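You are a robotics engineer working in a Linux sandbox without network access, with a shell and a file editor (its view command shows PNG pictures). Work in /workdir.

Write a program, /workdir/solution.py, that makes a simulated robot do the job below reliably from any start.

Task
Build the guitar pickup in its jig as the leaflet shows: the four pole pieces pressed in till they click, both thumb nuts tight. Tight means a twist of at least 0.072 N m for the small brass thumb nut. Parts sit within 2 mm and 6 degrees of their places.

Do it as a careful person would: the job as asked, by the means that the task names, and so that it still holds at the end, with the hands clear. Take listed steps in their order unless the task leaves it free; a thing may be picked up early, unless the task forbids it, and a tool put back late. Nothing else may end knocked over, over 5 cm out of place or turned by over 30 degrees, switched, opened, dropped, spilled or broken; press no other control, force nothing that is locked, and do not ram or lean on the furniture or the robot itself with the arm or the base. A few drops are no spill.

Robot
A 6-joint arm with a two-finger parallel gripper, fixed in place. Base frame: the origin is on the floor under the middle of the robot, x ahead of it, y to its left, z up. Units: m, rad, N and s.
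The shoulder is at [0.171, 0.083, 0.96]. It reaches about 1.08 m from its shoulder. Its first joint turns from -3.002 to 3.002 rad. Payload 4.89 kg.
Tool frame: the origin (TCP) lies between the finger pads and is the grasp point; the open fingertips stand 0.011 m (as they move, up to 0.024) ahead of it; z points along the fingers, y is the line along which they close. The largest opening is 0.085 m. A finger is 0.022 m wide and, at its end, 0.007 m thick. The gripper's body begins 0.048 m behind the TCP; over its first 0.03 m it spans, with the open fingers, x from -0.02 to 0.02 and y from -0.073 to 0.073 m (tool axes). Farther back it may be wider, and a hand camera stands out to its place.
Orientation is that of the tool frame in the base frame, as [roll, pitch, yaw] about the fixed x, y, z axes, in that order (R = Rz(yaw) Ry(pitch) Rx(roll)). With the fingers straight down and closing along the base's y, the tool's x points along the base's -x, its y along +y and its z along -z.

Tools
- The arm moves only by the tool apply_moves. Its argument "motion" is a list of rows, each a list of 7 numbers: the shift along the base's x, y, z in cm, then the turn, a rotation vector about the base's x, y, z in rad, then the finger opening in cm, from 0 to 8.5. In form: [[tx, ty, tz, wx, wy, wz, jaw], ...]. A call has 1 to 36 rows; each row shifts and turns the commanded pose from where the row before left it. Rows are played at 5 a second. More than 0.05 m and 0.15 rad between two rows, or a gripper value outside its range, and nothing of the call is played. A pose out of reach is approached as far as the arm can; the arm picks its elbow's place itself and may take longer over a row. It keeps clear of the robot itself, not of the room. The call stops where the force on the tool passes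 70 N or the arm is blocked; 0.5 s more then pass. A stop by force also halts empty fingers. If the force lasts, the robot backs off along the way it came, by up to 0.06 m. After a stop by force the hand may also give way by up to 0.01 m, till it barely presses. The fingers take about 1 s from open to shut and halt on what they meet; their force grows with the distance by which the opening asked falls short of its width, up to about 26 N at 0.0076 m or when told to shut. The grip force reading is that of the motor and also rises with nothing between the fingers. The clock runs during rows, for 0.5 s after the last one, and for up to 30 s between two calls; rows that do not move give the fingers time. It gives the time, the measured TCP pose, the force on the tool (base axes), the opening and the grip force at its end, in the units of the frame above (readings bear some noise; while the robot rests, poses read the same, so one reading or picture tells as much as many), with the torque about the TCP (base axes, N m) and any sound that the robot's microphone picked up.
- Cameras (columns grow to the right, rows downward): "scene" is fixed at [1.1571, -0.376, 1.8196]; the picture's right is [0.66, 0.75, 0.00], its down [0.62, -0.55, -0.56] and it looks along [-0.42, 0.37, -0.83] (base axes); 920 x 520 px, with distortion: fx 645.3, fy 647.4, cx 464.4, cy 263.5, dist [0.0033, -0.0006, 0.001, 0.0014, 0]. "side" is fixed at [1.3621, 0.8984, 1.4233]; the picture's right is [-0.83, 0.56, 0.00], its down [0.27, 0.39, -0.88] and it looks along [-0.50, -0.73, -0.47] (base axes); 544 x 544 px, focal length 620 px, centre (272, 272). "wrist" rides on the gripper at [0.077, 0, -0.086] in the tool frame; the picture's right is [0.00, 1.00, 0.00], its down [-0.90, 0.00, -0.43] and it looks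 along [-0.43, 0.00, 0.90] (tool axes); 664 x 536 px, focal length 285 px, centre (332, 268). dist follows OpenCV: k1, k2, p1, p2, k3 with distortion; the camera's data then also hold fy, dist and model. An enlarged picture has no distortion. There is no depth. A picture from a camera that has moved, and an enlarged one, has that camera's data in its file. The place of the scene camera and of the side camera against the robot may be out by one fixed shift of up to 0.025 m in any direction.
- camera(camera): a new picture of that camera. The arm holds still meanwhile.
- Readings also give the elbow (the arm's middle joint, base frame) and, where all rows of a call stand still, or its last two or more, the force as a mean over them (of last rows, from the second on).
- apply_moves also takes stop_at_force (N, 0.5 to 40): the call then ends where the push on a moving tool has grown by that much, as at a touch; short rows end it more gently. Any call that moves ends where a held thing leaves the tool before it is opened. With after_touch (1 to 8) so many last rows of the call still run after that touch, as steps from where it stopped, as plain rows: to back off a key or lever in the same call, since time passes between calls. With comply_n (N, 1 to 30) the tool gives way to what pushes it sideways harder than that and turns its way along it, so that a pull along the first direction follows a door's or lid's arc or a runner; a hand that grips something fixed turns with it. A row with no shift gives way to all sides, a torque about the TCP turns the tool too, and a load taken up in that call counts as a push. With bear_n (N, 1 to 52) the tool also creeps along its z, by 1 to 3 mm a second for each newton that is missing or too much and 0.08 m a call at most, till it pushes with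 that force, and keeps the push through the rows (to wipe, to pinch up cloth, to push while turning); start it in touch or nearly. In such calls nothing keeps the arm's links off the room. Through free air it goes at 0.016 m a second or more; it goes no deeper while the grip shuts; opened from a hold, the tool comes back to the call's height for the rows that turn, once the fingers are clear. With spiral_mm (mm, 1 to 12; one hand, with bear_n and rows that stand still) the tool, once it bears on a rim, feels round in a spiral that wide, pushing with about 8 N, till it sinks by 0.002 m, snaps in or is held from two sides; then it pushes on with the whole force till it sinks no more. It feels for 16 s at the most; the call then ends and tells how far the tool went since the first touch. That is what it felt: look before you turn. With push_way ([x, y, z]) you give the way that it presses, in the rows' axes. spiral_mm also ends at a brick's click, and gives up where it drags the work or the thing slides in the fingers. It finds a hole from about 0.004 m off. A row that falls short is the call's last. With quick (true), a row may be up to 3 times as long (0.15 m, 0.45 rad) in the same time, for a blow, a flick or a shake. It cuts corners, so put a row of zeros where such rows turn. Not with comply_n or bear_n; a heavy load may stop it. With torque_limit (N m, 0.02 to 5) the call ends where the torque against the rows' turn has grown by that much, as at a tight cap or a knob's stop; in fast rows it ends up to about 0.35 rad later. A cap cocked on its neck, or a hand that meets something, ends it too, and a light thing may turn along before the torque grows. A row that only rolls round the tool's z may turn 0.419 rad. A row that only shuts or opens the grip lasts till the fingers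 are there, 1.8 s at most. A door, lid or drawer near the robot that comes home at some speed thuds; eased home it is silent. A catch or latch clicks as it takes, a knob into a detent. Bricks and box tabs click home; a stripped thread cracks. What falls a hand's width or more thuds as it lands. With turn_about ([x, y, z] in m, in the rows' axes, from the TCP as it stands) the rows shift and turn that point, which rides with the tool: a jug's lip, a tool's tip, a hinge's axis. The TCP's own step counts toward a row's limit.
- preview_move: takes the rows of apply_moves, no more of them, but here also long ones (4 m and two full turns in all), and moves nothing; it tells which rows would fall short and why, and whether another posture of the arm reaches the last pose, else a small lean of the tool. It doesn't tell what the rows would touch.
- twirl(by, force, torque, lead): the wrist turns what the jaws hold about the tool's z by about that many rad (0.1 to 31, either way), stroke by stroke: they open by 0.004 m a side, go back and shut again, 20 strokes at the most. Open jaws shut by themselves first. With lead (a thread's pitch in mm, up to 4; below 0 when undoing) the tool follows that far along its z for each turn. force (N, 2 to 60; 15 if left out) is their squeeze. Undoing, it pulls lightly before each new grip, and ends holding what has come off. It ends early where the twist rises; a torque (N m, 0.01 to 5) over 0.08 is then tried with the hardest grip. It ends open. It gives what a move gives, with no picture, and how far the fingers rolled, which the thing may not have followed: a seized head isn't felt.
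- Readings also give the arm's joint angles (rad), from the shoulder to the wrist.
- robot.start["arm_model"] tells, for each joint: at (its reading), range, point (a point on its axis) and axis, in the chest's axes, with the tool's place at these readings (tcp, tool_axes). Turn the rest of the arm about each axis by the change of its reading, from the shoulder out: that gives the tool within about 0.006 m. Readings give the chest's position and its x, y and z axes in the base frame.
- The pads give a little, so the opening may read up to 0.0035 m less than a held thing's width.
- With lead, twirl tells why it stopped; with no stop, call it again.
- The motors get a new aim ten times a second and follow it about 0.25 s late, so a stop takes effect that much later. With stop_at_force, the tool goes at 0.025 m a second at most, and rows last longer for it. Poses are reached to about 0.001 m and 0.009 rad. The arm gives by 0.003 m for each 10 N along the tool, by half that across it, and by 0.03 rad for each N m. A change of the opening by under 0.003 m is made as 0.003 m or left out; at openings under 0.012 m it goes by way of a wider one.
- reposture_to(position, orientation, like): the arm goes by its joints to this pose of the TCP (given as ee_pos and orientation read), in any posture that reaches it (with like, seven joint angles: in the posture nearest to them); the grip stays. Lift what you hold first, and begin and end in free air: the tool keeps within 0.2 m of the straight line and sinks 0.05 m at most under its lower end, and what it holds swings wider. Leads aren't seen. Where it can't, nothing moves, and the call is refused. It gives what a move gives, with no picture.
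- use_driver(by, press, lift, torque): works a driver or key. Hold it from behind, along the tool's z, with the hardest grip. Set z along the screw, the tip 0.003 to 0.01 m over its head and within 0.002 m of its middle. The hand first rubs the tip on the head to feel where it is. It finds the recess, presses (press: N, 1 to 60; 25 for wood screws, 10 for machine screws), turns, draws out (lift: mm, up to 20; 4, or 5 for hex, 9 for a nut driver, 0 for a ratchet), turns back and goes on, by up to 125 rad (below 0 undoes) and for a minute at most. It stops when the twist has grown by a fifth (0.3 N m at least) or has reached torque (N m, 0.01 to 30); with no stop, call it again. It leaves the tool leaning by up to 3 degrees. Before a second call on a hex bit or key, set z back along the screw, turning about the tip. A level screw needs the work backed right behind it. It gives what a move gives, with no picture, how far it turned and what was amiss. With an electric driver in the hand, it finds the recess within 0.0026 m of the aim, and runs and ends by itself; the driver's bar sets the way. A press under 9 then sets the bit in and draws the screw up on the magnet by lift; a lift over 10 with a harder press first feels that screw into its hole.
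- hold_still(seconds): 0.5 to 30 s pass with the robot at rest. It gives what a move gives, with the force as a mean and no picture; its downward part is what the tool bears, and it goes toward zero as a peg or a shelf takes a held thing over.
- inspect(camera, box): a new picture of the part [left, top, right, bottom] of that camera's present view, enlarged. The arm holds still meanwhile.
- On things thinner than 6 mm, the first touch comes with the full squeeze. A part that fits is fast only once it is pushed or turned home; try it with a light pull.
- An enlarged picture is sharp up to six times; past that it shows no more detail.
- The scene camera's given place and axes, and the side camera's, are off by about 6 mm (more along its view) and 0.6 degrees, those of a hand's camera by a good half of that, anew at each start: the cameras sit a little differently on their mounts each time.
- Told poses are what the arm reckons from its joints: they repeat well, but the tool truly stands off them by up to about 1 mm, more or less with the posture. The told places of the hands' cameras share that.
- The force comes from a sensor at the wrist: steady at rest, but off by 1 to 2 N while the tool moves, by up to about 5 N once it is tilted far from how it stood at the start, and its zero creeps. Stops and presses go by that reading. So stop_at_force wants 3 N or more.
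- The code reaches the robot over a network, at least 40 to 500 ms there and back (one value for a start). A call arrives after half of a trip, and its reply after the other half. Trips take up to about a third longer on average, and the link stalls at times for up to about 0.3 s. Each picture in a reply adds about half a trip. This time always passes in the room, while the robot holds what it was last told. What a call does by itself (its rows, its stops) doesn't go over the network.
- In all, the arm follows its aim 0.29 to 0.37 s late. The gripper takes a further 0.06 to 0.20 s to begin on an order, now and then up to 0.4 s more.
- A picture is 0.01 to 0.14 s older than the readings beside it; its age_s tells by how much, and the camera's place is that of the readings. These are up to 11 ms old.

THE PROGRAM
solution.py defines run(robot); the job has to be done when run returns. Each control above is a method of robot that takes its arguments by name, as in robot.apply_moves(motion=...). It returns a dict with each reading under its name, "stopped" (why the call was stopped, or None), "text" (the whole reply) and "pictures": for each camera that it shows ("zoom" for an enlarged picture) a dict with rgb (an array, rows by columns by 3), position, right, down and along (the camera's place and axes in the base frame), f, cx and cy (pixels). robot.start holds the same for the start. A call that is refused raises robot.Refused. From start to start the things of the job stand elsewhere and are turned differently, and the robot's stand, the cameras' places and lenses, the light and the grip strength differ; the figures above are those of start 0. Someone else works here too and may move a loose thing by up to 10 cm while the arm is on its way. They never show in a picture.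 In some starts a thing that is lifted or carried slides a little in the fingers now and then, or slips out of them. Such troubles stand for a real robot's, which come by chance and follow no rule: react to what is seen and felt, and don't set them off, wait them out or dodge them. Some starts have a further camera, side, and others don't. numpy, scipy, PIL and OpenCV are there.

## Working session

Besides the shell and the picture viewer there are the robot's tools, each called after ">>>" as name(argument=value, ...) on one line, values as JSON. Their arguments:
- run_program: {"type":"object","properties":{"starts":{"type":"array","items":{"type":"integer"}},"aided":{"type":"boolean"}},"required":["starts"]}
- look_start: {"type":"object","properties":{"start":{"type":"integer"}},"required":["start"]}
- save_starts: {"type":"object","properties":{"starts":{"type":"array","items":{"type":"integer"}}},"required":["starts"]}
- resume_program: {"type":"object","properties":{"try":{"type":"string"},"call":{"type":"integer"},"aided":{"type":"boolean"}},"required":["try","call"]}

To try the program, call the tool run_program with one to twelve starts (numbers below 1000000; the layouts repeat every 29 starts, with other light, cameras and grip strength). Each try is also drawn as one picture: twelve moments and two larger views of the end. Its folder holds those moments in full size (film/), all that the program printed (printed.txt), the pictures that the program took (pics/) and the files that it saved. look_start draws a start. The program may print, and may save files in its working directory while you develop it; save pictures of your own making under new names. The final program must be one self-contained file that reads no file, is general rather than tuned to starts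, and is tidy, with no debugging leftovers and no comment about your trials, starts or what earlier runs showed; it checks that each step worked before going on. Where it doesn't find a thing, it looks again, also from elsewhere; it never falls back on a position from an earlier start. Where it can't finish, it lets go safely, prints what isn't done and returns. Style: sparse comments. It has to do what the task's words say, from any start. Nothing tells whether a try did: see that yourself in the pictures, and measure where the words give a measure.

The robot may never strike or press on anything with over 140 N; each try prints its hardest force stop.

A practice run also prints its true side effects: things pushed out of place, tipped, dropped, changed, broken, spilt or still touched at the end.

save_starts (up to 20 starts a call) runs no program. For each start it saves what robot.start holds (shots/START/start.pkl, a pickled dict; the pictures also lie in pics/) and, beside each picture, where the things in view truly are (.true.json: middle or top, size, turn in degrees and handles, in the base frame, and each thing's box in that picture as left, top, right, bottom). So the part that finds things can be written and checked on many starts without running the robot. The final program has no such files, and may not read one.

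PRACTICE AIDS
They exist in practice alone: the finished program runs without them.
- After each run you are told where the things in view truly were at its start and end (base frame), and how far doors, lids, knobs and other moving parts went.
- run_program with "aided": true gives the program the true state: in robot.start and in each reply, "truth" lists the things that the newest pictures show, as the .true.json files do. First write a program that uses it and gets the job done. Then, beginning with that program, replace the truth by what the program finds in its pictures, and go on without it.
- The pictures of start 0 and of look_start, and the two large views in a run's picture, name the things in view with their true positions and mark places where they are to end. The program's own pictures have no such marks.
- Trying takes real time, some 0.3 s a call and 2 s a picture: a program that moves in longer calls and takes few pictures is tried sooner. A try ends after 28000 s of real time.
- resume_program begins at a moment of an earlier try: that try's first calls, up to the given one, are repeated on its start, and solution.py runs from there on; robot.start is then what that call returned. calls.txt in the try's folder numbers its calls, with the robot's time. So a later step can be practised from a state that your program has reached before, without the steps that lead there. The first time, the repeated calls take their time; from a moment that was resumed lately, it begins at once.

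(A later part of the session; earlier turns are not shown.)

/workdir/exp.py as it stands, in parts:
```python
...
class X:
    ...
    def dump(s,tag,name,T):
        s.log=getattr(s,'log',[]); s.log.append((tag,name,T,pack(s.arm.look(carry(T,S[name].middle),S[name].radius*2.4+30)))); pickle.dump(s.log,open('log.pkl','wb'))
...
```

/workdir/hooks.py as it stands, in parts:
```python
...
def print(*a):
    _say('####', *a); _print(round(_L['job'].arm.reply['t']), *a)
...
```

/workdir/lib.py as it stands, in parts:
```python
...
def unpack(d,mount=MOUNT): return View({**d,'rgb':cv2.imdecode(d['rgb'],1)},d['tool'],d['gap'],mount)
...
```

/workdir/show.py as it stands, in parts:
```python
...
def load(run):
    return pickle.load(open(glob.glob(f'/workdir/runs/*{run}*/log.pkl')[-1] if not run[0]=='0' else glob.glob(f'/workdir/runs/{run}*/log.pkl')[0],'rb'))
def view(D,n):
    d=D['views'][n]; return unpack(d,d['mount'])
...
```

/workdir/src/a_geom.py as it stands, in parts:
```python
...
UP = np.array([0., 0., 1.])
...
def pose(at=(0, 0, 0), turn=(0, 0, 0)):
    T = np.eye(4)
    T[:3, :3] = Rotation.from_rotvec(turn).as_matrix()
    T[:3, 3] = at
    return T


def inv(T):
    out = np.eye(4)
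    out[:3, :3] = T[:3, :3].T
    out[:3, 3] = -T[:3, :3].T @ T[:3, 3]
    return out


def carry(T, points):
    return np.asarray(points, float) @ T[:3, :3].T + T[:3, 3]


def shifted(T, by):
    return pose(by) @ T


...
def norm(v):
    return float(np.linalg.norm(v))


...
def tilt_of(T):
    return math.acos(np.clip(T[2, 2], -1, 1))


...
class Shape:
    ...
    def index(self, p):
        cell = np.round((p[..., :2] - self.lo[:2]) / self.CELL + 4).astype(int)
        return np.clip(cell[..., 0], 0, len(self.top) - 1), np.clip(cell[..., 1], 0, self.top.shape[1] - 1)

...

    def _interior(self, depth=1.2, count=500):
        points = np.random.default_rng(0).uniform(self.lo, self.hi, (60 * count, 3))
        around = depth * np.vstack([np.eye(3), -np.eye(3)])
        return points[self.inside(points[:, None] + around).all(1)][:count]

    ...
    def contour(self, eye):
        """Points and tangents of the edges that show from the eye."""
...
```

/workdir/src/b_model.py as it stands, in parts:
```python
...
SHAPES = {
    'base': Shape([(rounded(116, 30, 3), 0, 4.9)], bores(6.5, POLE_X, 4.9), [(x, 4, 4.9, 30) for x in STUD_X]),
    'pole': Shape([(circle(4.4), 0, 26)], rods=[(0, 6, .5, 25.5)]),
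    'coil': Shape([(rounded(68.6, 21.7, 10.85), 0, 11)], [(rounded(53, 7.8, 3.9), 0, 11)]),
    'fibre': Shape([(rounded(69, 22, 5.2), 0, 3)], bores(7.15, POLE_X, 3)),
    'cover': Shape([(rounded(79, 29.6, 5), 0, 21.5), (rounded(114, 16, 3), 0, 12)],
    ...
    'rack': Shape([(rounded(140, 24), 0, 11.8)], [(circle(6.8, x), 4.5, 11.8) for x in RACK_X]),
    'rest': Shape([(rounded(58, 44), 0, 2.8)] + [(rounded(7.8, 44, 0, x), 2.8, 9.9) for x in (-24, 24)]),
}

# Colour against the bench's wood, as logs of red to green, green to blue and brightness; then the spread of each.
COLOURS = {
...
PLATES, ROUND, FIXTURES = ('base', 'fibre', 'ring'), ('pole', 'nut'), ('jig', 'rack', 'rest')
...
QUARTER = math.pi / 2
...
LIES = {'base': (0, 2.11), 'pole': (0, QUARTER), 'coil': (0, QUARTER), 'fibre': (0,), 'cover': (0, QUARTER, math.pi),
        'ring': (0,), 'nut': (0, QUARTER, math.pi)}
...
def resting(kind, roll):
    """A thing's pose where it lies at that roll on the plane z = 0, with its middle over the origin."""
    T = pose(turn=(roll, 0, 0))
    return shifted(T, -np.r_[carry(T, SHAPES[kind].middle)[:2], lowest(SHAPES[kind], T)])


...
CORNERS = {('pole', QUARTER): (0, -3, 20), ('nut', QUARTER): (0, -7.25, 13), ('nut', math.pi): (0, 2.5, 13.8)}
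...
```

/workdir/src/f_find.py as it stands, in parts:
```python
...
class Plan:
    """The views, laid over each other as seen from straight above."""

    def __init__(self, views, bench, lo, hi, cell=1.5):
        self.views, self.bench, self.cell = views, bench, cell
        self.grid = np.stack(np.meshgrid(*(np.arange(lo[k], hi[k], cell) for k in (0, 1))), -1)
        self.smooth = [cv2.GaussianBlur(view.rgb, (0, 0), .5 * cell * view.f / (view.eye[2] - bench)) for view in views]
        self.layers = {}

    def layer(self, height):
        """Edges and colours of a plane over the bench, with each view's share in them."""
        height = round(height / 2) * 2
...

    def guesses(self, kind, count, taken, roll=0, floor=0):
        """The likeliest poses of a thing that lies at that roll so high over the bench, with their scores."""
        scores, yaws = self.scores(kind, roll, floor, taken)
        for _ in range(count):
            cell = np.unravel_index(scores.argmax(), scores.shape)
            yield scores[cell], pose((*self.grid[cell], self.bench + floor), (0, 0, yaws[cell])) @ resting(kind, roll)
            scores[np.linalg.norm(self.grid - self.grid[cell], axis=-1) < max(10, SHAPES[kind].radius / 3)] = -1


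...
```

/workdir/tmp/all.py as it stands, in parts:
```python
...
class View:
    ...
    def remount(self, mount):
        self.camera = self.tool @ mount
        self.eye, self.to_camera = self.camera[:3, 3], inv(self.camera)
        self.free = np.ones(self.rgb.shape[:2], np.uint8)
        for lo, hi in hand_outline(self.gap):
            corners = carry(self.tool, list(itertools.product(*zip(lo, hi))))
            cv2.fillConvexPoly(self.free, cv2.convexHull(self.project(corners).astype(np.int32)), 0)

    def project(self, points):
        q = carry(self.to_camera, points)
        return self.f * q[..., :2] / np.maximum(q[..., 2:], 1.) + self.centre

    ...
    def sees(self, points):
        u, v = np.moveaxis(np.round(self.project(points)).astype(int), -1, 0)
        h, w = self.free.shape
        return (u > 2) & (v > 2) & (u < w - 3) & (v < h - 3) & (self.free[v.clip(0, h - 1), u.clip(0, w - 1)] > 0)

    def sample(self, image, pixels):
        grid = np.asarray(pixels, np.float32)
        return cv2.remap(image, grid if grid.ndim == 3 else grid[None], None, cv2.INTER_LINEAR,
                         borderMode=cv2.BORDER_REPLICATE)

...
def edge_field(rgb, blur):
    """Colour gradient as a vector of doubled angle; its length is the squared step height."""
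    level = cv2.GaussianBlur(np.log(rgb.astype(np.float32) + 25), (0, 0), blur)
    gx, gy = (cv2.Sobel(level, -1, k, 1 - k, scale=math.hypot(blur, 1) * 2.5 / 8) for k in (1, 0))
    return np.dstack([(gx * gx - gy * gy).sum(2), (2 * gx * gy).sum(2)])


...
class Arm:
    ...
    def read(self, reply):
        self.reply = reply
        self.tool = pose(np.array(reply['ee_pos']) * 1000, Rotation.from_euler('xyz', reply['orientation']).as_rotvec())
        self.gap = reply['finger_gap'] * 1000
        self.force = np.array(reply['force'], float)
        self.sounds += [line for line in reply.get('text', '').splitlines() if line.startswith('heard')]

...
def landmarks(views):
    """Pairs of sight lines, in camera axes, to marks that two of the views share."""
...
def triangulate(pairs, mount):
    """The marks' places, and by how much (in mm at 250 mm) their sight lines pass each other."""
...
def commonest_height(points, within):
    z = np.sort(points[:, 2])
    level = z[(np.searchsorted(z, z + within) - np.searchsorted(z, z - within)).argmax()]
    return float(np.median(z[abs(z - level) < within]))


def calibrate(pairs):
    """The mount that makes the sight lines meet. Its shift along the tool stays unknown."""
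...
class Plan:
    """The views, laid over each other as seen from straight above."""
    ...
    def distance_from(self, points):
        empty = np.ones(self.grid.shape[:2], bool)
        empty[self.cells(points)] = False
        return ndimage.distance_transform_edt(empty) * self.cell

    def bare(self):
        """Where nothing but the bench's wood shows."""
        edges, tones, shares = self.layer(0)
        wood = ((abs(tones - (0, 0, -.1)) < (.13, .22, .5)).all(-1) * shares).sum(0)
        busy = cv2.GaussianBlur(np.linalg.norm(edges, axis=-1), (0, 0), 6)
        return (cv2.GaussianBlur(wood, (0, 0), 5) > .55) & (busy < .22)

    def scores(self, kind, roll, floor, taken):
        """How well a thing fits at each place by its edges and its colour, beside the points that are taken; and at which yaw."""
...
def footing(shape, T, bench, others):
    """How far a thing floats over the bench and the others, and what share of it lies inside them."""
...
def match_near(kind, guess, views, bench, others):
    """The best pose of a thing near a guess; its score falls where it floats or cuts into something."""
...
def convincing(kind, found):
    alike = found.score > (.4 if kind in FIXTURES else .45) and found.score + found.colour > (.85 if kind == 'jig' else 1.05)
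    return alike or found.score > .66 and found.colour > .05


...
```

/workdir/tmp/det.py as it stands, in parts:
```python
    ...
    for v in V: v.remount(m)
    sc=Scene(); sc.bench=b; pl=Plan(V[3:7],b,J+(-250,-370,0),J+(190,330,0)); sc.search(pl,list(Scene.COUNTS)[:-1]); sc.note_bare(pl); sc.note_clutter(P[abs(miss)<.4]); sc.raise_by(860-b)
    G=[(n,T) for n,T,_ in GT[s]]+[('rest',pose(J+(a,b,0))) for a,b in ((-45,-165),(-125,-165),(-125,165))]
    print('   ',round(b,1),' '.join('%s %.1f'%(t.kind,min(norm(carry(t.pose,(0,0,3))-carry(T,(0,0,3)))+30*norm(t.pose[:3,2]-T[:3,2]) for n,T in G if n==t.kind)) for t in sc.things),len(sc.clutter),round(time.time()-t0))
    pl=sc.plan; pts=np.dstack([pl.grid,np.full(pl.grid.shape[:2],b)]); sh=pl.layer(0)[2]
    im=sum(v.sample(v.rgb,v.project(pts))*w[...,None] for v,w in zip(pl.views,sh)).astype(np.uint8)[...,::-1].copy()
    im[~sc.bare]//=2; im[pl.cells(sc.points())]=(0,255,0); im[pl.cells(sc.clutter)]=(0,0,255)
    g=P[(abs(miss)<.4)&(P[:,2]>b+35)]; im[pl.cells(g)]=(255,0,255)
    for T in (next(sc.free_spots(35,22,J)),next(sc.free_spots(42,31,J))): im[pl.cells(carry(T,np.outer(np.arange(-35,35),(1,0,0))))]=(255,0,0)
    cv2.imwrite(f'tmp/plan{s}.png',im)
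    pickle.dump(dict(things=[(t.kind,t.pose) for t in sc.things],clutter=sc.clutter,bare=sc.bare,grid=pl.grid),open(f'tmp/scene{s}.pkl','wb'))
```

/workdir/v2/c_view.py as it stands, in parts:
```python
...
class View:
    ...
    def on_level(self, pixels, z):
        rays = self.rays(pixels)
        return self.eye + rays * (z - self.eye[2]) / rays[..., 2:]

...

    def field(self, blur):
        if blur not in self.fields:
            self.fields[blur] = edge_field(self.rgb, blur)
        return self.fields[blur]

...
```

```bash
cd /workdir
cat > src/g_scene.py <<'EOF'


# ---------------------------------------------------------------- what is on the bench

class Thing:
    def __init__(self, kind, at):
        self.kind, self.shape, self.pose = kind, SHAPES[kind], at
        self.loose = kind not in FIXTURES

    @property
    def cloud(self):
        return carry(self.pose, self.shape.cloud)

    @property
    def middle(self):
        return carry(self.pose, self.shape.middle)

    def lies_under(self, other):
        """Whether the other thing reaches over this one."""
        mine, its = carry(self.pose, self.shape.body), other.cloud
        apart, nearest = cKDTree(mine[:, :2]).query(its[:, :2])
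        over = apart < 1.5
        return over.sum() > 2 and np.median(its[over, 2] - mine[nearest[over], 2]) > 1


class Scene:
    COUNTS = {'jig': 1, 'rack': 1, 'base': 1, 'fibre': 1, 'ring': 1, 'cover': 1, 'coil': 1, 'nut': 2, 'rest': 3, 'pole': 4}

    def __init__(self):
        self.things, self.bench, self.plan, self.bare = [], None, None, None
        self.clutter = self.bumps = np.empty((0, 3))

    def all(self, kind):
        return [thing for thing in self.things if thing.kind == kind]

    def missing(self, kind):
        return self.COUNTS[kind] - len(self.all(kind))

    def solids(self, *without):
        return [(thing.shape, thing.pose) for thing in self.things if thing not in without]

    def points(self, *without):
        return np.vstack([thing.cloud for thing in self.things if thing not in without] + [np.empty((0, 3))])

    def obstacles(self, near, *without):
        points = np.vstack([self.points(*without), self.bumps])
        return points[np.linalg.norm(points[:, :2] - near[:2], axis=1) < 140]

    def known(self, kind, T):
        middle = carry(T, SHAPES[kind].middle)
        return any(norm(thing.middle - middle) < thing.shape.radius / 2 for thing in self.all(kind))

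    def search(self, plan, kinds):
        """Adds the missing things of these kinds where they stand the right way up."""
        for kind in filter(self.missing, kinds):
            plate = kind in PLATES
            guesses = plan.guesses(kind, self.missing(kind) + (1 if plate else 3), self.points(), 0, 6 * plate)
            matches = [match_near(kind, guess, plan.views, self.bench, self.solids()) for _, guess in guesses]
            for found in sorted(matches, key=lambda found: -found.score):
                if convincing(kind, found) and self.missing(kind) and not self.known(kind, found.pose):
                    self.things.append(Thing(kind, found.pose))

    def seek(self, kind, views, lo, hi, count, *without):
        """Where a part may lie, any way up and on top of anything; the likeliest first."""
        plan = Plan(views, self.bench, lo, hi, .75 if kind in ROUND else 1.5)
        points, solids = self.points(*without), self.solids(*without)
        top = points[((points[:, :2] > lo) & (points[:, :2] < hi)).all(1), 2].max(initial=self.bench) - self.bench
        floors = [floor for floor in ((0, 8, 12, 18, 24, 30, 35) if kind in ROUND else (0, 9, 20, 33)) if floor < top + 2]
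        guesses, chosen = [], []
        for floor, roll in itertools.product(floors, LIES[kind]):
            taken = np.vstack([points[points[:, 2] > self.bench + floor + 3], self.clutter])
            for score, T in plan.guesses(kind, count, taken, roll, floor):
                gap = footing(SHAPES[kind], T, self.bench, solids)[0]
                guesses.append((score - .02 * max(gap - (3 if kind in ROUND else 8), 0), roll, T))
        for _, roll, T in sorted(guesses, key=lambda guess: -guess[0]):
            if len(chosen) < count and all(roll != r or norm(T[:3, 3] - other[:3, 3]) > 7 for r, other in chosen):
                chosen.append((roll, T))
        matches = [match_near(kind, T, views, self.bench, solids) for _, T in chosen]
        return sorted(matches, key=lambda found: -found.score - found.colour / 2)

    def note_clutter(self, marks, cell=6.):
        """Roofs over whatever else stands up from the bench, a little wider than its marks show it."""
        marks = marks[(abs(marks[:, 2] - self.bench - 160) < 130) & (abs(marks[:, :2]) < 1400).all(1)]
        marks = marks[cKDTree(self.points()[:, :2]).query(marks[:, :2])[0] > 20]
        marks = np.unique(np.round(marks / cell), axis=0) * cell
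        marks = marks[cKDTree(marks).query_ball_point(marks, 25, return_length=True) >= 4]
        if len(marks):
            corner = marks[:, :2].min(0) - 15 * cell
            cells = np.round((marks[:, :2] - corner) / cell).astype(int)
            roof = np.zeros(cells.max(0) + 16)
            np.maximum.at(roof, tuple(cells.T), marks[:, 2])
            roof = ndimage.grey_closing(roof, 13)
            distance, nearest = ndimage.distance_transform_edt(roof == 0, cell, return_indices=True)
            covered = distance <= 20
            places, heights = np.argwhere(covered) * cell + corner, roof[tuple(nearest)][covered] + 8 - self.bench
            self.clutter = np.vstack([np.c_[places, self.bench + heights * share] for share in (1, .67, .33)])

    def note_bare(self, plan):
        """The bench is also bare under the loose parts that lie flat on it."""
        flat = [thing.cloud for thing in self.things if thing.loose and tilt_of(thing.pose) < .05
                and thing.pose[2, 3] < self.bench + 1.5]
        self.plan, self.bare = plan, plan.bare() | (plan.distance_from(np.vstack(flat + [np.zeros(3)])) < 18)

    def raise_by(self, rise):
        self.bench += rise
        self.clutter = self.clutter + rise * UP
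        for thing in self.things:
            thing.pose = shifted(thing.pose, rise * UP)

    def free_spots(self, half_length, room, near, *without):
        """Places and yaws where a thing can lie on the bare bench with room around it, the best first."""
        plan = self.plan
        space = np.minimum(plan.distance_from(np.vstack([self.points(*without), self.bumps])),
                           ndimage.distance_transform_edt(np.pad(self.bare, 1))[1:-1, 1:-1] * plan.cell + 10)
        places = plan.grid[::7, ::7].reshape(-1, 2)
        aloof = cKDTree(np.vstack([self.clutter, np.zeros(3)])[:, :2]).query(places)[0]
        spots = []
        for yaw in np.arange(4) * math.pi / 4:
            along = np.outer(np.linspace(-half_length, half_length, 7), (math.cos(yaw), math.sin(yaw)))
            least = space[plan.cells(places[:, None] + along)].min(1)
            cost = (np.linalg.norm(places - near[:2], axis=1) + 8 * np.maximum(room + 10 - least, 0)
                    + 30 * np.maximum(room - least, 0) + 3 * np.maximum(140 - aloof, 0))
            spots += [(c, *place, yaw) for c, place in zip(cost[least > room - 8], places[least > room - 8])]
        return (pose((x, y, self.bench), (0, 0, yaw)) for _, x, y, yaw in sorted(spots))
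EOF
python - <<'EOF'
s=open('/workdir/tmp/det.py').read()
s=s.replace("sc.plan=Plan(V[3:7],b,J+(-240,-340,0),J+(160,300,0)); sc.search(sc.plan,Scene.COUNTS);","pl=Plan(V[3:7],b,J+(-250,-370,0),J+(190,330,0)); sc.search(pl,list(Scene.COUNTS)[:-1]); sc.note_bare(pl);").replace("~pl.bare]","~sc.bare]").replace("sc.free_spots(35,22,J)[:1]+sc.free_spots(62,35,J)[:1]","(next(sc.free_spots(35,22,J)),next(sc.free_spots(42,31,J)))")
s=s.replace("; sc.plan.views=None; sc.plan.layers={}","").replace("clutter=sc.clutter)","clutter=sc.clutter,bare=sc.bare,grid=pl.grid)")
s=s.replace("norm(carry(t.pose,(0,0,3))-carry(T,(0,0,3)))+30*norm(t.pose[:3,2]-T[:3,2])","norm(carry(t.pose,(0,0,3))-carry(T,(0,0,3)))+30*norm(t.pose[:3,2]-T[:3,2])")
open('/workdir/tmp/det.py','w').write(s)
EOF
export OMP_NUM_THREADS=1; (python tmp/det.py 38 39 40 41 42 > tmp/o1 2>&1 &  python tmp/det.py 43 44 45 46 47 > tmp/o2 2>&1; wait); cat tmp/o1 tmp/o2
```

```text
38 rough 855.4 433 [array([-3.79, -1.26, -5.34])] 3
    855.5 jig 0.8 rack 0.9 base 0.4 fibre 0.7 ring 0.4 cover 1.0 coil 0.4 nut 0.8 nut 1.4 rest 0.8 rest 0.9 rest 3.6 786 17
39 rough 863.4 457 [array([-1.65, -2.46,  2.16])] 3
    863.1 jig 1.4 rack 0.7 base 0.8 fibre 0.8 ring 0.8 cover 0.7 coil 1.8 nut 4.9 nut 5.3 rest 1.2 rest 1.5 1005 17
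40 rough 854.8 399 [] 3
    855.4 rack 1.2 base 0.9 fibre 0.8 ring 0.4 cover 0.6 coil 1.7 nut 1.4 nut 3.7 rest 1.0 rest 1.1 717 18
41 rough 859.4 321 [array([-0.92, -2.49, -1.52])] 4
    859.3 jig 1.0 rack 0.4 base 0.6 fibre 1.4 ring 0.5 cover 0.6 coil 0.9 nut 2.2 nut 1.7 rest 0.9 rest 0.9 rest 5.4 1053 19
42 rough 855.8 592 [array([-7.19,  1.23, -5.3 ])] 4
    858.7 jig 1.3 rack 1.2 base 1.1 fibre 0.6 ring 0.3 cover 1.2 coil 0.8 nut 3.5 nut 3.5 rest 1.1 rest 1.3 132 19
43 rough 865.7 457 [array([-2.45, -1.75,  4.87])] 3
    865.8 jig 1.1 rack 0.8 base 1.0 fibre 0.3 ring 0.6 cover 0.6 coil 1.8 nut 1.8 nut 1.6 rest 0.9 873 18
44 rough 858.6 474 [array([-4.1 ,  2.94, -2.98])] 3
    861.7 jig 1.8 rack 0.7 base 1.4 fibre 1.4 ring 0.7 cover 0.9 coil 1.1 nut 0.9 nut 1.3 rest 1.6 rest 4.1 rest 3.4 810 17
45 rough 861.9 478 [array([-1.44,  1.77,  0.88])] 3
    861.6 jig 1.1 rack 0.7 base 1.1 fibre 0.5 ring 0.6 cover 1.1 coil 2.6 nut 1.1 nut 2.7 rest 1.0 rest 1.0 rest 1.1 111 17
46 rough 863.1 556 [array([-1.5 ,  0.54,  2.04])] 4
    864.1 jig 1.4 rack 0.8 base 1.5 fibre 0.3 ring 0.3 cover 0.9 coil 0.7 nut 2.4 nut 2.0 rest 1.1 rest 1.3 1053 19
47 rough 862.5 475 [array([0.15, 0.86, 1.03])] 4
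    860.6 jig 1.6 rack 1.3 base 1.5 fibre 7.8 ring 0.8 cover 1.2 coil 1.1 nut 2.0 nut 4.1 rest 1.4 rest 1.5 rest 1.5 792 18
```

```bash
cd /workdir && cat > tmp/det2.py <<'EOF'
import sys; sys.path.insert(0,'/workdir')
from lib import *
import os
GT=pickle.load(open('tmp/gt.pkl','rb'))
def setup(s):
    D=pickle.load(open(f'runs/010_start{s}/log.pkl','rb'))
    J=[g[1] for g in GT[s] if g[0]=='jig'][0][:3,3]
    V=[unpack(p) for t,p in D['log']]
    f=f'tmp/m{s}.pkl'
    if not os.path.exists(f):
        pairs=landmarks(V); m=calibrate(pairs); P,miss=triangulate(pairs,m); b=commonest_height(P[abs(miss)<.4],1.2); pickle.dump((m,b),open(f,'wb'))
    m,b=pickle.load(open(f,'rb'))
    for v in V: v.remount(m)
    return V,b,J
if __name__=='__main__':
  for a in sys.argv[1:]:
    s,kind=a.split(':'); s=int(s); V,b,J=setup(s)
    pl=Plan(V[3:7],b,J+(-250,-370,0),J+(190,330,0)); G=[T for n,T,_ in GT[s] if n==kind]
    for sc,g in pl.guesses(kind,3,np.empty((0,3)),0,6*(kind in PLATES)):
        f=match_near(kind,g,pl.views,b,[]); T=min(G,key=lambda T:norm(T[:3,3]-f.pose[:3,3]))
        print(a,'%.2f'%sc,'guess',(g[:3,3]-T[:3,3])[:2],'fit',f.pose[:3,3]-T[:3,3]+(0,0,860-b),'tilt %.2f/%.2f s %.2f c %.2f'%(tilt_of(f.pose),tilt_of(T),f.score,f.colour))
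EOF
OMP_NUM_THREADS=1 python tmp/det2.py 40:jig 39:jig 39:nut 42:nut 47:fibre 47:nut
```

```text
40:jig 0.39 guess [-142. -175.] fit [-141.68 -175.49   -0.98] tilt 0.00/0.01 s 0.20 c 0.25
40:jig 0.37 guess [-1.   0.5] fit [ 0.05  0.02 -0.99] tilt 0.00/0.01 s 0.52 c 0.25
40:jig 0.31 guess [ -92.5 -167.5] fit [ -92.92 -167.58   -0.96] tilt 0.00/0.01 s 0.19 c 0.17
39:jig 0.58 guess [0.5 0.5] fit [ 0.12  0.06 -1.25] tilt 0.00/0.01 s 0.62 c 0.32
39:jig 0.34 guess [-122.5 -155.5] fit [-122.55 -155.88   -1.24] tilt 0.00/0.01 s 0.19 c 0.13
39:jig 0.34 guess [183.5 147.5] fit [184.11 146.21  -1.25] tilt 0.00/0.01 s 0.21 c 0.02
39:nut 0.99 guess [-1.08 -0.43] fit [-1.54  0.15  0.4 ] tilt 0.00/0.12 s 0.69 c 0.84
39:nut 0.96 guess [-1.34 -0.55] fit [-1.59 -0.09 -0.68] tilt 0.00/0.13 s 0.65 c 0.90
39:nut 0.49 guess [117.42 137.57] fit [117.01 137.3    0.4 ] tilt 0.00/0.12 s 0.33 c 0.09
42:nut 1.02 guess [-0.58 -1.03] fit [ 0.03 -1.04  0.6 ] tilt 0.00/0.08 s 0.69 c 0.98
42:nut 0.73 guess [-1.54 -0.45] fit [-1.39 -0.22  0.29] tilt 0.00/0.08 s 0.70 c 0.86
42:nut 0.50 guess [123.92  66.47] fit [123.2   66.86   0.6 ] tilt 0.00/0.08 s 0.42 c 0.09
47:fibre 1.48 guess [2.39 0.52] fit [ 1.08  0.54 -3.24] tilt 0.05/0.15 s 0.66 c 0.99
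47:fibre 1.04 guess [ -5.11 -12.98] fit [ -7.1  -13.45  -1.84] tilt 0.16/0.15 s 0.49 c 0.80
47:fibre 1.03 guess [ 9.89 12.52] fit [ 7.18 13.41 -0.05] tilt 0.14/0.15 s 0.48 c 0.77
47:nut 0.90 guess [-0.35 -0.65] fit [-0.72 -0.28 -0.24] tilt 0.00/0.04 s 0.72 c 0.88
47:nut 0.75 guess [-1.86  0.05] fit [-1.6   0.07  0.79] tilt 0.00/0.08 s 0.69 c 0.84
47:nut 0.55 guess [-85.85 182.35] fit [-82.74 182.12   1.85] tilt 0.30/0.04 s 0.40 c 0.63
```

```bash
cd /workdir && python - <<'EOF'
p='src/b_model.py'; s=open(p).read()
s=s.replace("""for x in (-24, 24)]),
}
""","""for x in (-24, 24)]),
}
SHAPES['jig'].body = SHAPES['jig'].body[SHAPES['jig'].body[:, 2] > 8]
""")
open(p,'w').write(s)
p='src/a_geom.py'; s=open(p).read()
s=s.replace("count=500","count=800").replace("(60 * count, 3)","(40 * count, 3)")
open(p,'w').write(s)
EOF
cat > tmp/seek.py <<'EOF'
import sys; sys.path.insert(0,'/workdir')
from show import *
import time
CASES={'022_start41':50,'022_start42':39,'022_start40':33,'023_start43':42,'023_start47':52,'023_start35':54}
def scene_of(D,n):
    sc=Scene(); d=D['views'][n]; sc.bench=d['bench']; sc.clutter=D['clutter']
    for k,T,l in d['things']:
        t=Thing(k,T); t.loose=l; sc.things.append(t)
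    return sc
def truths(D,ns):
    out={}
    for n in ns:
        for t in D['views'][n]['truth'] or []:
            if t['name'] in KINDS: out[(KINDS[t['name']],tuple(t['centre']))]=t['tilt']
    return [(k,np.array(c)*1000,t) for (k,c),t in out.items()]
if __name__=='__main__':
  mode=sys.argv[1]
  for run in sys.argv[2:]:
    n=CASES[run]; D=load(run); sc=scene_of(D,n); TR=truths(D,range(n,n+7))
    lost=[(k,c,t) for k,c,t in TR if not any(norm(th.middle-c)<8 for th in sc.all(k))]
    for kind in sorted({k for k,_,_ in lost}):
        L=[(c,t) for k,c,t in lost if k==kind]; mid=np.mean([c for c,t in L],0)[:2]+(13,-17); t0=time.time()
        V=[view(D,i) for i in (range(n,n+3) if mode=='ring' else range(n+3,n+7))]
        R=sc.seek(kind,V,mid-130,mid+130,10 if kind=='pole' else 5)
        def lab(f):
            m=carry(f.pose,SHAPES[kind].middle); c,t=min(L,key=lambda x:norm(x[0]-m)); e=norm(c-m)
            return '%s%.1f/t%d:%d s%.2f c%.2f'%('*' if e<4 else '',e,math.degrees(tilt_of(f.pose)),t,f.score,f.colour)
        print(run[-2:],kind,len(L),'%ds'%(time.time()-t0),' | '.join(map(lab,R[:len(L)+3])),flush=True)
EOF
export OMP_NUM_THREADS=1; (python tmp/seek.py ring 022_start41 022_start42 023_start43 > tmp/o1 2>&1 &  python tmp/seek.py ring 022_start40 023_start47 023_start35 > tmp/o2 2>&1; wait); cat tmp/o1 tmp/o2
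```

```text
41 nut 2 15s *1.2/t43:90 s0.50 c0.86 | *3.9/t11:90 s0.48 c0.78 | *1.8/t89:90 s0.46 c0.78 | *1.7/t90:90 s0.45 c0.78 | 79.2/t89:90 s0.30 c0.27
41 pole 4 6s 60.5/t89:0 s0.63 c0.39 | 116.7/t89:0 s0.41 c0.76 | 47.9/t80:0 s0.51 c0.50 | 44.8/t70:0 s0.38 c0.69 | 49.3/t89:0 s0.29 c0.78 | 18.8/t75:0 s0.29 c0.77 | 71.1/t71:0 s0.32 c0.63
42 base 1 6s 82.2/t120:141 s0.31 c0.01 | 79.7/t120:141 s0.28 c0.01 | 131.2/t120:141 s0.14 c0.05 | 86.2/t120:141 s0.16 c0.01
42 coil 1 1s 187.9/t0:0 s0.00 c0.00 | 179.8/t0:0 s0.00 c0.00 | 172.4/t0:0 s0.00 c0.00 | 165.7/t0:0 s0.00 c0.00
42 cover 1 9s 115.8/t118:90 s0.18 c0.81 | 104.6/t119:90 s0.22 c0.68 | 116.3/t90:90 s0.21 c0.64 | 113.0/t52:90 s0.19 c0.64
42 nut 1 13s *0.3/t0:0 s0.67 c0.93 | *2.5/t89:0 s0.45 c0.84 | *0.5/t179:0 s0.38 c0.91 | *0.4/t179:0 s0.37 c0.90
42 pole 1 6s *0.5/t0:0 s0.77 c0.62 | 40.4/t89:0 s0.47 c0.66 | 81.7/t43:0 s0.32 c0.74 | 35.8/t67:0 s0.47 c0.43
43 pole 4 7s *1.4/t89:90 s0.52 c0.73 | 11.0/t51:90 s0.41 c0.88 | 76.0/t89:90 s0.62 c0.43 | 59.2/t75:0 s0.49 c0.62 | 24.8/t89:90 s0.65 c0.31 | 77.3/t52:90 s0.31 c0.88 | 4.8/t75:90 s0.33 c0.69
40 base 1 8s *1.6/t118:119 s0.63 c0.85 | 23.5/t114:119 s0.50 c0.71 | 16.9/t95:119 s0.45 c0.81 | 19.6/t120:119 s0.40 c0.71
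40 coil 1 1s 187.9/t0:180 s0.00 c0.00 | 179.8/t0:180 s0.00 c0.00 | 172.4/t0:180 s0.00 c0.00 | 165.7/t0:180 s0.00 c0.00
40 cover 1 13s 117.2/t125:90 s0.19 c0.82 | 111.6/t40:90 s0.17 c0.84 | 108.7/t89:90 s0.13 c0.85 | 112.3/t28:90 s0.13 c0.84
40 nut 1 13s *1.3/t89:90 s0.51 c0.78 | *0.9/t0:90 s0.41 c0.82 | 4.0/t90:90 s0.33 c0.65 | 44.7/t89:90 s-0.01 c0.09
40 pole 1 6s *0.5/t0:0 s0.78 c0.76 | 80.7/t89:0 s0.40 c0.88 | 38.8/t78:0 s0.47 c0.75 | 61.3/t89:0 s0.37 c0.79
47 pole 4 7s *0.9/t89:90 s0.70 c0.62 | 98.6/t89:90 s0.44 c0.75 | 15.0/t89:0 s0.49 c0.64 | 45.7/t66:90 s0.49 c0.57 | 102.0/t63:90 s0.39 c0.74 | 39.6/t89:90 s0.45 c0.57 | 96.7/t79:90 s0.34 c0.75
35 pole 4 7s *1.5/t89:90 s0.60 c0.60 | *1.3/t89:90 s0.59 c0.62 | 38.9/t89:90 s0.40 c0.61 | 51.1/t89:68 s0.49 c0.40 | 111.2/t89:90 s0.63 c0.00 | 19.2/t80:90 s0.32 c0.61 | 26.0/t61:90 s0.33 c0.53
```

```bash
cd /workdir && cat > tmp/rank.py <<'EOF'
import sys; sys.path.insert(0,'/workdir'); sys.path.insert(0,'/workdir/tmp')
from seek import *
def blind(v,solids):
    m=np.ones(v.rgb.shape[:2],np.uint8)
    for s,T in solids:
        p,t=s.contour(carry(inv(T),v.eye)); w=max(2,round(2*v.f/norm(T[:3,3]-v.eye)))
        for a,b in zip(v.project(carry(T,p-t*1.1)),v.project(carry(T,p+t*1.1))): cv2.line(m,tuple(np.round(a).astype(int)),tuple(np.round(b).astype(int)),0,w)
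    return m
class P2(Plan):
    def layer(self,height):
        height = round(height / 2) * 2
        if height not in self.layers:
            points = np.dstack([self.grid, np.full(self.grid.shape[:2], self.bench + height)])
            seen = np.array([ndimage.binary_erosion(view.sees(points), iterations=2) for view in self.views])
            shares = (seen / np.maximum(seen.sum(0), 1.3)).astype(np.float32)
            edges, tones = 0, []
            for view, smooth, share in zip(self.views, self.smooth, shares):
                pixels = view.project(points)
                field = edge_field(view.sample(smooth, pixels), .8)
                edges = edges + field * (view.sample(view.blind,pixels)*share / (np.linalg.norm(field, axis=-1) + .15 ** 2))[..., None]
                tones.append(view.sample(view.tones, pixels))
            self.layers[height] = edges, np.array(tones), shares
        return self.layers[height]
for run in sys.argv[1:]:
    n=CASES[run]; D=load(run); sc=scene_of(D,n); TR=truths(D,range(n,n+7))
    L=[(c,t) for k,c,t in TR if k=='pole' and not any(norm(th.middle-c)<8 for th in sc.all(k))]
    for k,c,t in TR:
        if k=='nut' and not any(norm(th.middle-c)<8 for th in sc.all(k)): sc.things.append(Thing('nut',pose(c-(0,0,7))))
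    mid=np.mean([c for c,t in L],0)[:2]+(13,-17); pts=sc.points(); solids=sc.solids()
    V=[view(D,i) for i in range(n,n+3)]; B=[unpack(D['views'][i],D['views'][n]['mount']) for i in range(6,13)]
    for v in V: v.blind=blind(v,solids)
    pl=Plan(V,sc.bench,mid-130,mid+130,.75); p2=P2(V,sc.bench,mid-130,mid+130,.75); pb=Plan(B,sc.bench,mid-130,mid+130,.75)
    res={}
    for roll in (0,QUARTER):
        S={k:[] for k in ('plain','blind','novel','both')}
        for floor in (0,8,12):
            taken=pts[pts[:,2]>sc.bench+floor+3]
            a=pl.scores('pole',roll,floor,taken)[0]; b=p2.scores('pole',roll,floor,taken)[0]; c=ndimage.maximum_filter(pb.scores('pole',roll,floor,taken)[0],3).clip(0)
            ok=1 if floor==0 else pl.distance_from(pts[(pts[:,2]>sc.bench+floor-2)&(pts[:,2]<sc.bench+floor+3)])<(3 if roll==0 else 12)
            for k,m in zip(S,(a,b,a-.7*c,b-.7*c)): S[k].append(m*ok)
        for k in S:
            m=np.max(S[k],0); false=[]; true={}
            for _ in range(25):
                cell=np.unravel_index(m.argmax(),m.shape); p=pl.grid[cell]; d=[norm(c[:2]-p) for c,t in L]; i=int(np.argmin(d))
                if d[i]<4 and (L[i][1]>40)==(roll>0): true.setdefault(i,'%.2f#%d'%(m[cell],len(false)))
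                elif d[i]>18: false.append(m[cell])
                m[np.linalg.norm(pl.grid-p,axis=-1)<10]=-1
            res.setdefault(k,[]).append('%s %s F%.2f'%('lie' if roll else 'up',[true.get(i,'-') for i,(c,t) in enumerate(L) if (t>40)==(roll>0)],false[0]))
    for k in res: print(run[-2:],k,*res[k],flush=True)
EOF
export OMP_NUM_THREADS=1; (python tmp/rank.py 022_start41 022_start42 023_start43 > tmp/o1 2>&1 &  python tmp/rank.py 022_start40 023_start47 023_start35 > tmp/o2 2>&1; wait); cat tmp/o1 tmp/o2 | tr -d "'"
```

```text
41 plain up [0.33#0, 0.38#0, 0.38#0, 0.28#2] F0.30 lie [] F0.59
41 blind up [0.24#2, 0.38#0, 0.38#0, 0.24#2] F0.28 lie [] F0.48
41 novel up [0.33#0, 0.34#0, 0.36#0, 0.27#0] F0.24 lie [] F0.29
41 both up [0.24#0, 0.34#0, 0.36#0, 0.23#0] F0.20 lie [] F0.25
42 plain up [0.42#0] F0.30 lie [] F0.64
42 blind up [0.42#0] F0.29 lie [] F0.48
42 novel up [0.40#0] F0.19 lie [] F0.32
42 both up [0.40#0] F0.19 lie [] F0.25
43 plain up [0.35#0, 0.30#0] F0.27 lie [0.78#0, -] F0.65
43 blind up [0.26#0, 0.30#0] F0.25 lie [0.63#0, 0.58#0] F0.50
43 novel up [0.31#0, 0.25#0] F0.22 lie [0.74#0, -] F0.35
43 both up [0.22#0, 0.25#0] F0.19 lie [0.59#0, 0.49#0] F0.25
40 plain up [0.46#0] F0.37 lie [] F0.62
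40 blind up [0.46#0] F0.34 lie [] F0.49
40 novel up [0.41#0] F0.30 lie [] F0.36
40 both up [0.41#0] F0.26 lie [] F0.33
47 plain up [0.37#0, 0.34#0] F0.34 lie [0.67#1, 0.57#2] F0.68
47 blind up [0.37#0, 0.27#1] F0.31 lie [0.59#0, 0.57#0] F0.46
47 novel up [0.35#0, 0.34#0] F0.25 lie [0.63#0, 0.50#0] F0.36
47 both up [0.35#0, 0.27#0] F0.23 lie [0.56#0, 0.50#0] F0.23
35 plain up [0.35#0] F0.28 lie [0.65#0, 0.50#4, 0.59#0] F0.56
35 blind up [0.25#1] F0.28 lie [0.65#0, 0.46#0, 0.59#0] F0.46
35 novel up [0.34#0] F0.22 lie [0.59#0, 0.46#0, 0.53#0] F0.33
35 both up [0.25#0] F0.17 lie [0.59#0, 0.43#0, 0.53#0] F0.31
```

```bash
cd /workdir && python - <<'EOF'
p='src/f_find.py'; s=open(p).read()
s=s.replace('''    """The views, laid over each other as seen from straight above."""

    def __init__(self, views, bench, lo, hi, cell=1.5):''','''    """The views, laid over each other as seen from straight above, without the edges of the known solids."""

    def __init__(self, views, bench, lo, hi, cell=1.5, known=()):''')
s=s.replace('''        self.layers = {}

    def layer''','''        self.unexplained = [view.beside_edges(known) for view in views]
        self.layers = {}

    def layer''')
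s=s.replace('''            for view, smooth, share in zip(self.views, self.smooth, shares):
                pixels = view.project(points)
                field = edge_field(view.sample(smooth, pixels), .8)
''','''            for view, smooth, unexplained, share in zip(self.views, self.smooth, self.unexplained, shares):
                pixels = view.project(points)
                field = edge_field(view.sample(smooth, pixels), .8) * view.sample(unexplained, pixels)[..., None]
''')
s=s.replace('''    def guesses(self, kind, count, taken, roll=0, floor=0):
        """The likeliest poses of a thing that lies at that roll so high over the bench, with their scores."""
        scores, yaws = self.scores(kind, roll, floor, taken)
        for _ in range(count):
            cell = np.unravel_index(scores.argmax(), scores.shape)
            yield scores[cell], pose((*self.grid[cell], self.bench + floor), (0, 0, yaws[cell])) @ resting(kind, roll)
            scores[np.linalg.norm(self.grid - self.grid[cell], axis=-1) < max(10, SHAPES[kind].radius / 3)] = -1
''','''    def peaks(self, scores, count, apart):
        scores = scores.copy()
        for _ in range(count):
            cell = np.unravel_index(scores.argmax(), scores.shape)
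            yield cell
            scores[np.linalg.norm(self.grid - self.grid[cell], axis=-1) < max(10, apart)] = -9

    def guess(self, kind, roll, floor, cell, yaw):
        return pose((*self.grid[cell], self.bench + floor), (0, 0, yaw)) @ resting(kind, roll)
''')
open(p,'w').write(s)

p='src/c_view.py'; s=open(p).read()
s=s.replace('''    def field(self, blur):''','''    def beside_edges(self, solids):
        """A mask that blanks out the solids' edges."""
        mask = np.ones_like(self.free)
        for shape, T in solids:
            points, tangents = shape.contour(carry(inv(T), self.eye))
            ends = np.stack([self.project(carry(T, points + side * tangents)) for side in (-1.1, 1.1)], 1)
            width = max(2, round(1.8 * self.f / norm(T[:3, 3] - self.eye)))
            cv2.polylines(mask, list(np.round(ends.clip(-1e4, 1e4)).astype(np.int32)), False, 0, width)
        return mask

    def field(self, blur):''')
open(p,'w').write(s)

p='src/g_scene.py'; s=open(p).read()
a=s.index("    def search(self"); b=s.index("    def note_clutter")
s=s[:a]+'''    def search(self, plan, kinds):
        """Adds the missing things of these kinds where they stand the right way up."""
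        for kind in filter(self.missing, kinds):
            floor, spare = (6, 1) if kind in PLATES else (0, 3)
            scores, yaws = plan.scores(kind, 0, floor, np.vstack([self.points(), self.clutter]))
            matches = [match_near(kind, plan.guess(kind, 0, floor, cell, yaws[cell]), plan.views, self.bench, self.solids())
                       for cell in plan.peaks(scores, self.missing(kind) + spare, SHAPES[kind].radius / 3)]
            for found in sorted(matches, key=lambda found: -found.score):
                if convincing(kind, found) and self.missing(kind) and not self.known(kind, found.pose):
                    self.things.append(Thing(kind, found.pose))

    def seek(self, kind, views, lo, hi, *without):
        """Where a part may lie, any way up and on top of anything; the likeliest first."""
        small, solids, points = kind in ROUND, self.solids(*without), self.points(*without)
        plan = Plan(views, self.bench, lo, hi, .75 if small else 1.5, solids)
        earlier = Plan(self.first_views, self.bench, lo, hi, plan.cell) if kind == 'pole' else None
        heights = points[:, 2] - self.bench
        top = heights[((points[:, :2] > lo) & (points[:, :2] < hi)).all(1)].max(initial=0)
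        floors = [floor for floor in ((0, 8, 12, 18, 24, 30, 35) if small else (0, 9, 20, 33)) if floor < top + 2]
        ranked = []
        for roll in LIES[kind]:
            maps = []
            for floor in floors:
                taken = np.vstack([points[heights > floor + 3], self.clutter])
                scores, yaws = plan.scores(kind, roll, floor, taken)
                stale = np.zeros_like(scores)
                if earlier:
                    stale = earlier.scores(kind, roll, floor, np.vstack([taken, self.first_points]))[0].clip(0)
                    stale = ndimage.maximum_filter(stale, 3)
                borne = not floor or plan.distance_from(points[heights > floor - 4]) < SHAPES[kind].radius
                maps.append((scores - .7 * stale - .2 * (1 - borne), yaws, stale))
            scores, yaws, stale = np.array(maps).swapaxes(0, 1)
            for cell in plan.peaks(scores.max(0), 3, SHAPES[kind].radius / 3):
                for level in np.argsort(-scores[:, cell[0], cell[1]])[:2]:
                    guess = plan.guess(kind, roll, floors[level], cell, yaws[level][cell])
                    found = match_near(kind, guess, views, self.bench, solids)
                    found = found._replace(score=found.score - max(stale[level][cell] - .3, 0))
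                    ranked.append((found.score + (found.colour + scores[level][cell]) / 2, found))
        distinct = []
        for _, found in sorted(ranked, key=lambda entry: -entry[0]):
            if all(norm(carry(found.pose, SHAPES[kind].middle) - carry(other.pose, SHAPES[kind].middle)) > 8 for other in distinct):
                distinct.append(found)
        return distinct

'''+s[b:]
s=s.replace('''        self.things, self.bench, self.plan, self.bare = [], None, None, None
        self.clutter = self.bumps = np.empty((0, 3))''','''        self.things, self.bench, self.plan, self.bare, self.first_views = [], None, None, None, []
        self.clutter = self.bumps = self.first_points = np.empty((0, 3))''')
open(p,'w').write(s)

p='tmp/seek.py'; s=open(p).read()
s=s.replace("    return sc\n","""    sc.first_views=[unpack(D['views'][i],d['mount']) for i in range(6,13)]
    sc.first_points=np.vstack([carry(T,SHAPES[k].cloud) for k,T,l in D['views'][13]['things'] if l])
    return sc
""")
a=s.index("    for kind in sorted(")
s=s[:a]+'''    def lab(f,kind,L):
        m=carry(f.pose,SHAPES[kind].middle); c,t=min(L,key=lambda x:norm(x[0]-m)); e=norm(c-m)
        return '%s%.1f/t%d:%d s%.2f c%.2f'%('*' if e<4 else '',e,math.degrees(tilt_of(f.pose)),t,f.score,f.colour)
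    if mode=='close':
      for i in range(n+7,len(D['views']),2):
        V=[view(D,i),view(D,i+1)]; p=V[0].on_level(np.array([332.,268.]),870)
        kind,c,t=min(lost,key=lambda x:norm(x[1]-p)); r=SHAPES[kind].radius+12; t0=time.time()
        R=sc.seek(kind,V,c[:2]-r+3,c[:2]+r+3)
        print(run[-2:],i,kind,'%ds'%(time.time()-t0),' | '.join(lab(f,kind,[(c,t) for k,c,t in lost if k==kind]) for f in R[:3]),flush=True)
      continue
    for kind in sorted({k for k,_,_ in lost}):
        L=[(c,t) for k,c,t in lost if k==kind]; mid=np.mean([c for c,t in L],0)[:2]+(13,-17); t0=time.time()
        V=[view(D,i) for i in (range(n,n+3) if mode=='ring' else range(n+3,n+7))]
        R=sc.seek(kind,V,mid-130,mid+130)
        print(run[-2:],kind,len(L),'%ds'%(time.time()-t0),' | '.join(lab(f,kind,L) for f in R[:len(L)+1]),flush=True)
'''
open(p,'w').write(s)
EOF
export OMP_NUM_THREADS=1; for m in close tiles; do (python tmp/seek.py $m 022_start41 022_start42 023_start43 > tmp/o1 2>&1 &  python tmp/seek.py $m 022_start40 023_start47 023_start35 > tmp/o2 2>&1; wait); cat tmp/o1 tmp/o2; done
```

```text
41 57 nut 2s *1.5/t116:90 s0.67 c0.63 | 8.7/t55:90 s0.49 c0.36 | 11.1/t64:90 s0.33 c0.58
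41 59 nut 2s *3.2/t113:90 s0.67 c0.63 | 11.1/t62:90 s0.41 c0.30 | 17.2/t48:90 s0.31 c0.52
42 46 base 7s 7.2/t144:141 s0.41 c0.74 | *3.1/t150:141 s0.43 c0.77 | 21.5/t28:141 s0.30 c0.78
42 48 cover 9s *0.7/t89:90 s0.60 c0.83 | 19.9/t88:90 s0.42 c0.68 | 18.6/t90:90 s0.30 c0.83
43 49 pole 2s *1.8/t89:90 s0.78 c0.61 | 11.6/t30:90 s0.43 c0.76 | 13.1/t89:0 s0.48 c0.37
43 51 pole 2s *0.8/t89:90 s0.73 c0.50 | 12.1/t79:0 s0.39 c0.73 | 11.2/t0:90 s0.34 c0.89
40 40 base 7s *1.9/t120:119 s0.36 c0.45 | 27.4/t106:119 s0.41 c0.44 | 20.6/t118:119 s0.35 c0.38
40 42 coil 1s *0.9/t0:180 s0.78 c0.90 | 12.8/t2:180 s0.48 c0.65 | 15.0/t84:180 s0.37 c0.48
40 44 cover 9s *0.8/t90:90 s0.66 c0.91 | 18.4/t89:90 s0.49 c0.80 | 9.5/t89:90 s0.44 c0.90
40 46 nut 1s *3.9/t118:90 s0.62 c0.55 | 16.3/t110:90 s0.41 c0.20 | 22.9/t89:90 s0.21 c0.04
47 59 pole 1s *1.3/t89:90 s0.76 c0.55 | 5.2/t19:0 s0.51 c0.73 | 15.5/t25:90 s0.17 c0.68
47 61 pole 0s *1.2/t89:90 s0.78 c0.53 | 8.0/t23:90 s0.50 c0.83 | 17.8/t0:90 s0.19 c0.49
35 61 pole 2s *1.7/t89:90 s0.39 c0.65 | 9.5/t0:90 s0.37 c0.71 | 18.1/t50:90 s0.39 c0.58
35 63 pole 2s *1.3/t0:0 s0.80 c0.64 | 5.7/t33:68 s0.43 c0.47 | 7.7/t67:68 s0.18 c0.51
35 65 pole 1s *1.4/t89:90 s0.65 c0.69 | 12.0/t0:90 s0.30 c0.71 | 12.5/t29:90 s0.21 c0.59
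41 nut 2 19s *1.2/t122:90 s0.58 c0.84 | *2.0/t90:90 s0.47 c0.79 | 12.8/t60:90 s0.51 c0.74
41 pole 4 17s *0.9/t0:0 s0.85 c0.73 | *0.5/t0:0 s0.80 c0.61 | *0.8/t0:0 s0.84 c0.46 | 53.3/t89:0 s0.34 c0.66 | 93.3/t89:0 s0.31 c0.55
42 base 1 10s *1.5/t140:141 s0.56 c0.82 | 11.0/t111:141 s0.39 c0.78
42 coil 1 3s *0.7/t0:0 s0.74 c0.57 | 19.4/t80:0 s0.68 c0.49
42 cover 1 12s *1.1/t89:90 s0.67 c0.85 | 14.2/t89:90 s0.51 c0.73
42 nut 1 14s *0.3/t0:0 s0.72 c0.81 | 129.2/t121:0 s0.42 c0.21
42 pole 1 14s *0.6/t0:0 s0.83 c0.56 | 91.2/t89:0 s0.44 c0.74
43 pole 4 15s *0.4/t0:0 s0.83 c0.67 | *1.0/t89:90 s0.54 c0.72 | 10.3/t31:90 s0.68 c0.83 | *0.9/t80:90 s0.52 c0.69 | 8.9/t40:0 s0.51 c0.89
40 base 1 11s *3.5/t116:119 s0.47 c0.79 | 20.2/t126:119 s0.34 c0.54
40 coil 1 3s *1.1/t0:180 s0.84 c0.50 | 14.7/t66:180 s0.66 c0.40
40 cover 1 18s *1.1/t90:90 s0.62 c0.82 | 15.9/t90:90 s0.37 c0.72
40 nut 1 16s 4.9/t67:90 s0.53 c0.75 | 138.5/t90:90 s0.47 c0.20
40 pole 1 14s *0.4/t0:0 s0.83 c0.55 | 52.4/t78:0 s0.50 c0.56
47 pole 4 15s *1.4/t0:0 s0.80 c0.65 | *0.9/t0:0 s0.85 c0.45 | *1.2/t89:90 s0.60 c0.64 | *1.0/t89:90 s0.55 c0.68 | 14.9/t89:0 s0.45 c0.54
35 pole 4 16s *1.4/t89:90 s0.74 c0.69 | *1.2/t89:90 s0.62 c0.70 | *1.2/t0:0 s0.78 c0.49 | 5.6/t48:68 s0.37 c0.64 | 13.9/t28:0 s0.33 c0.83
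```

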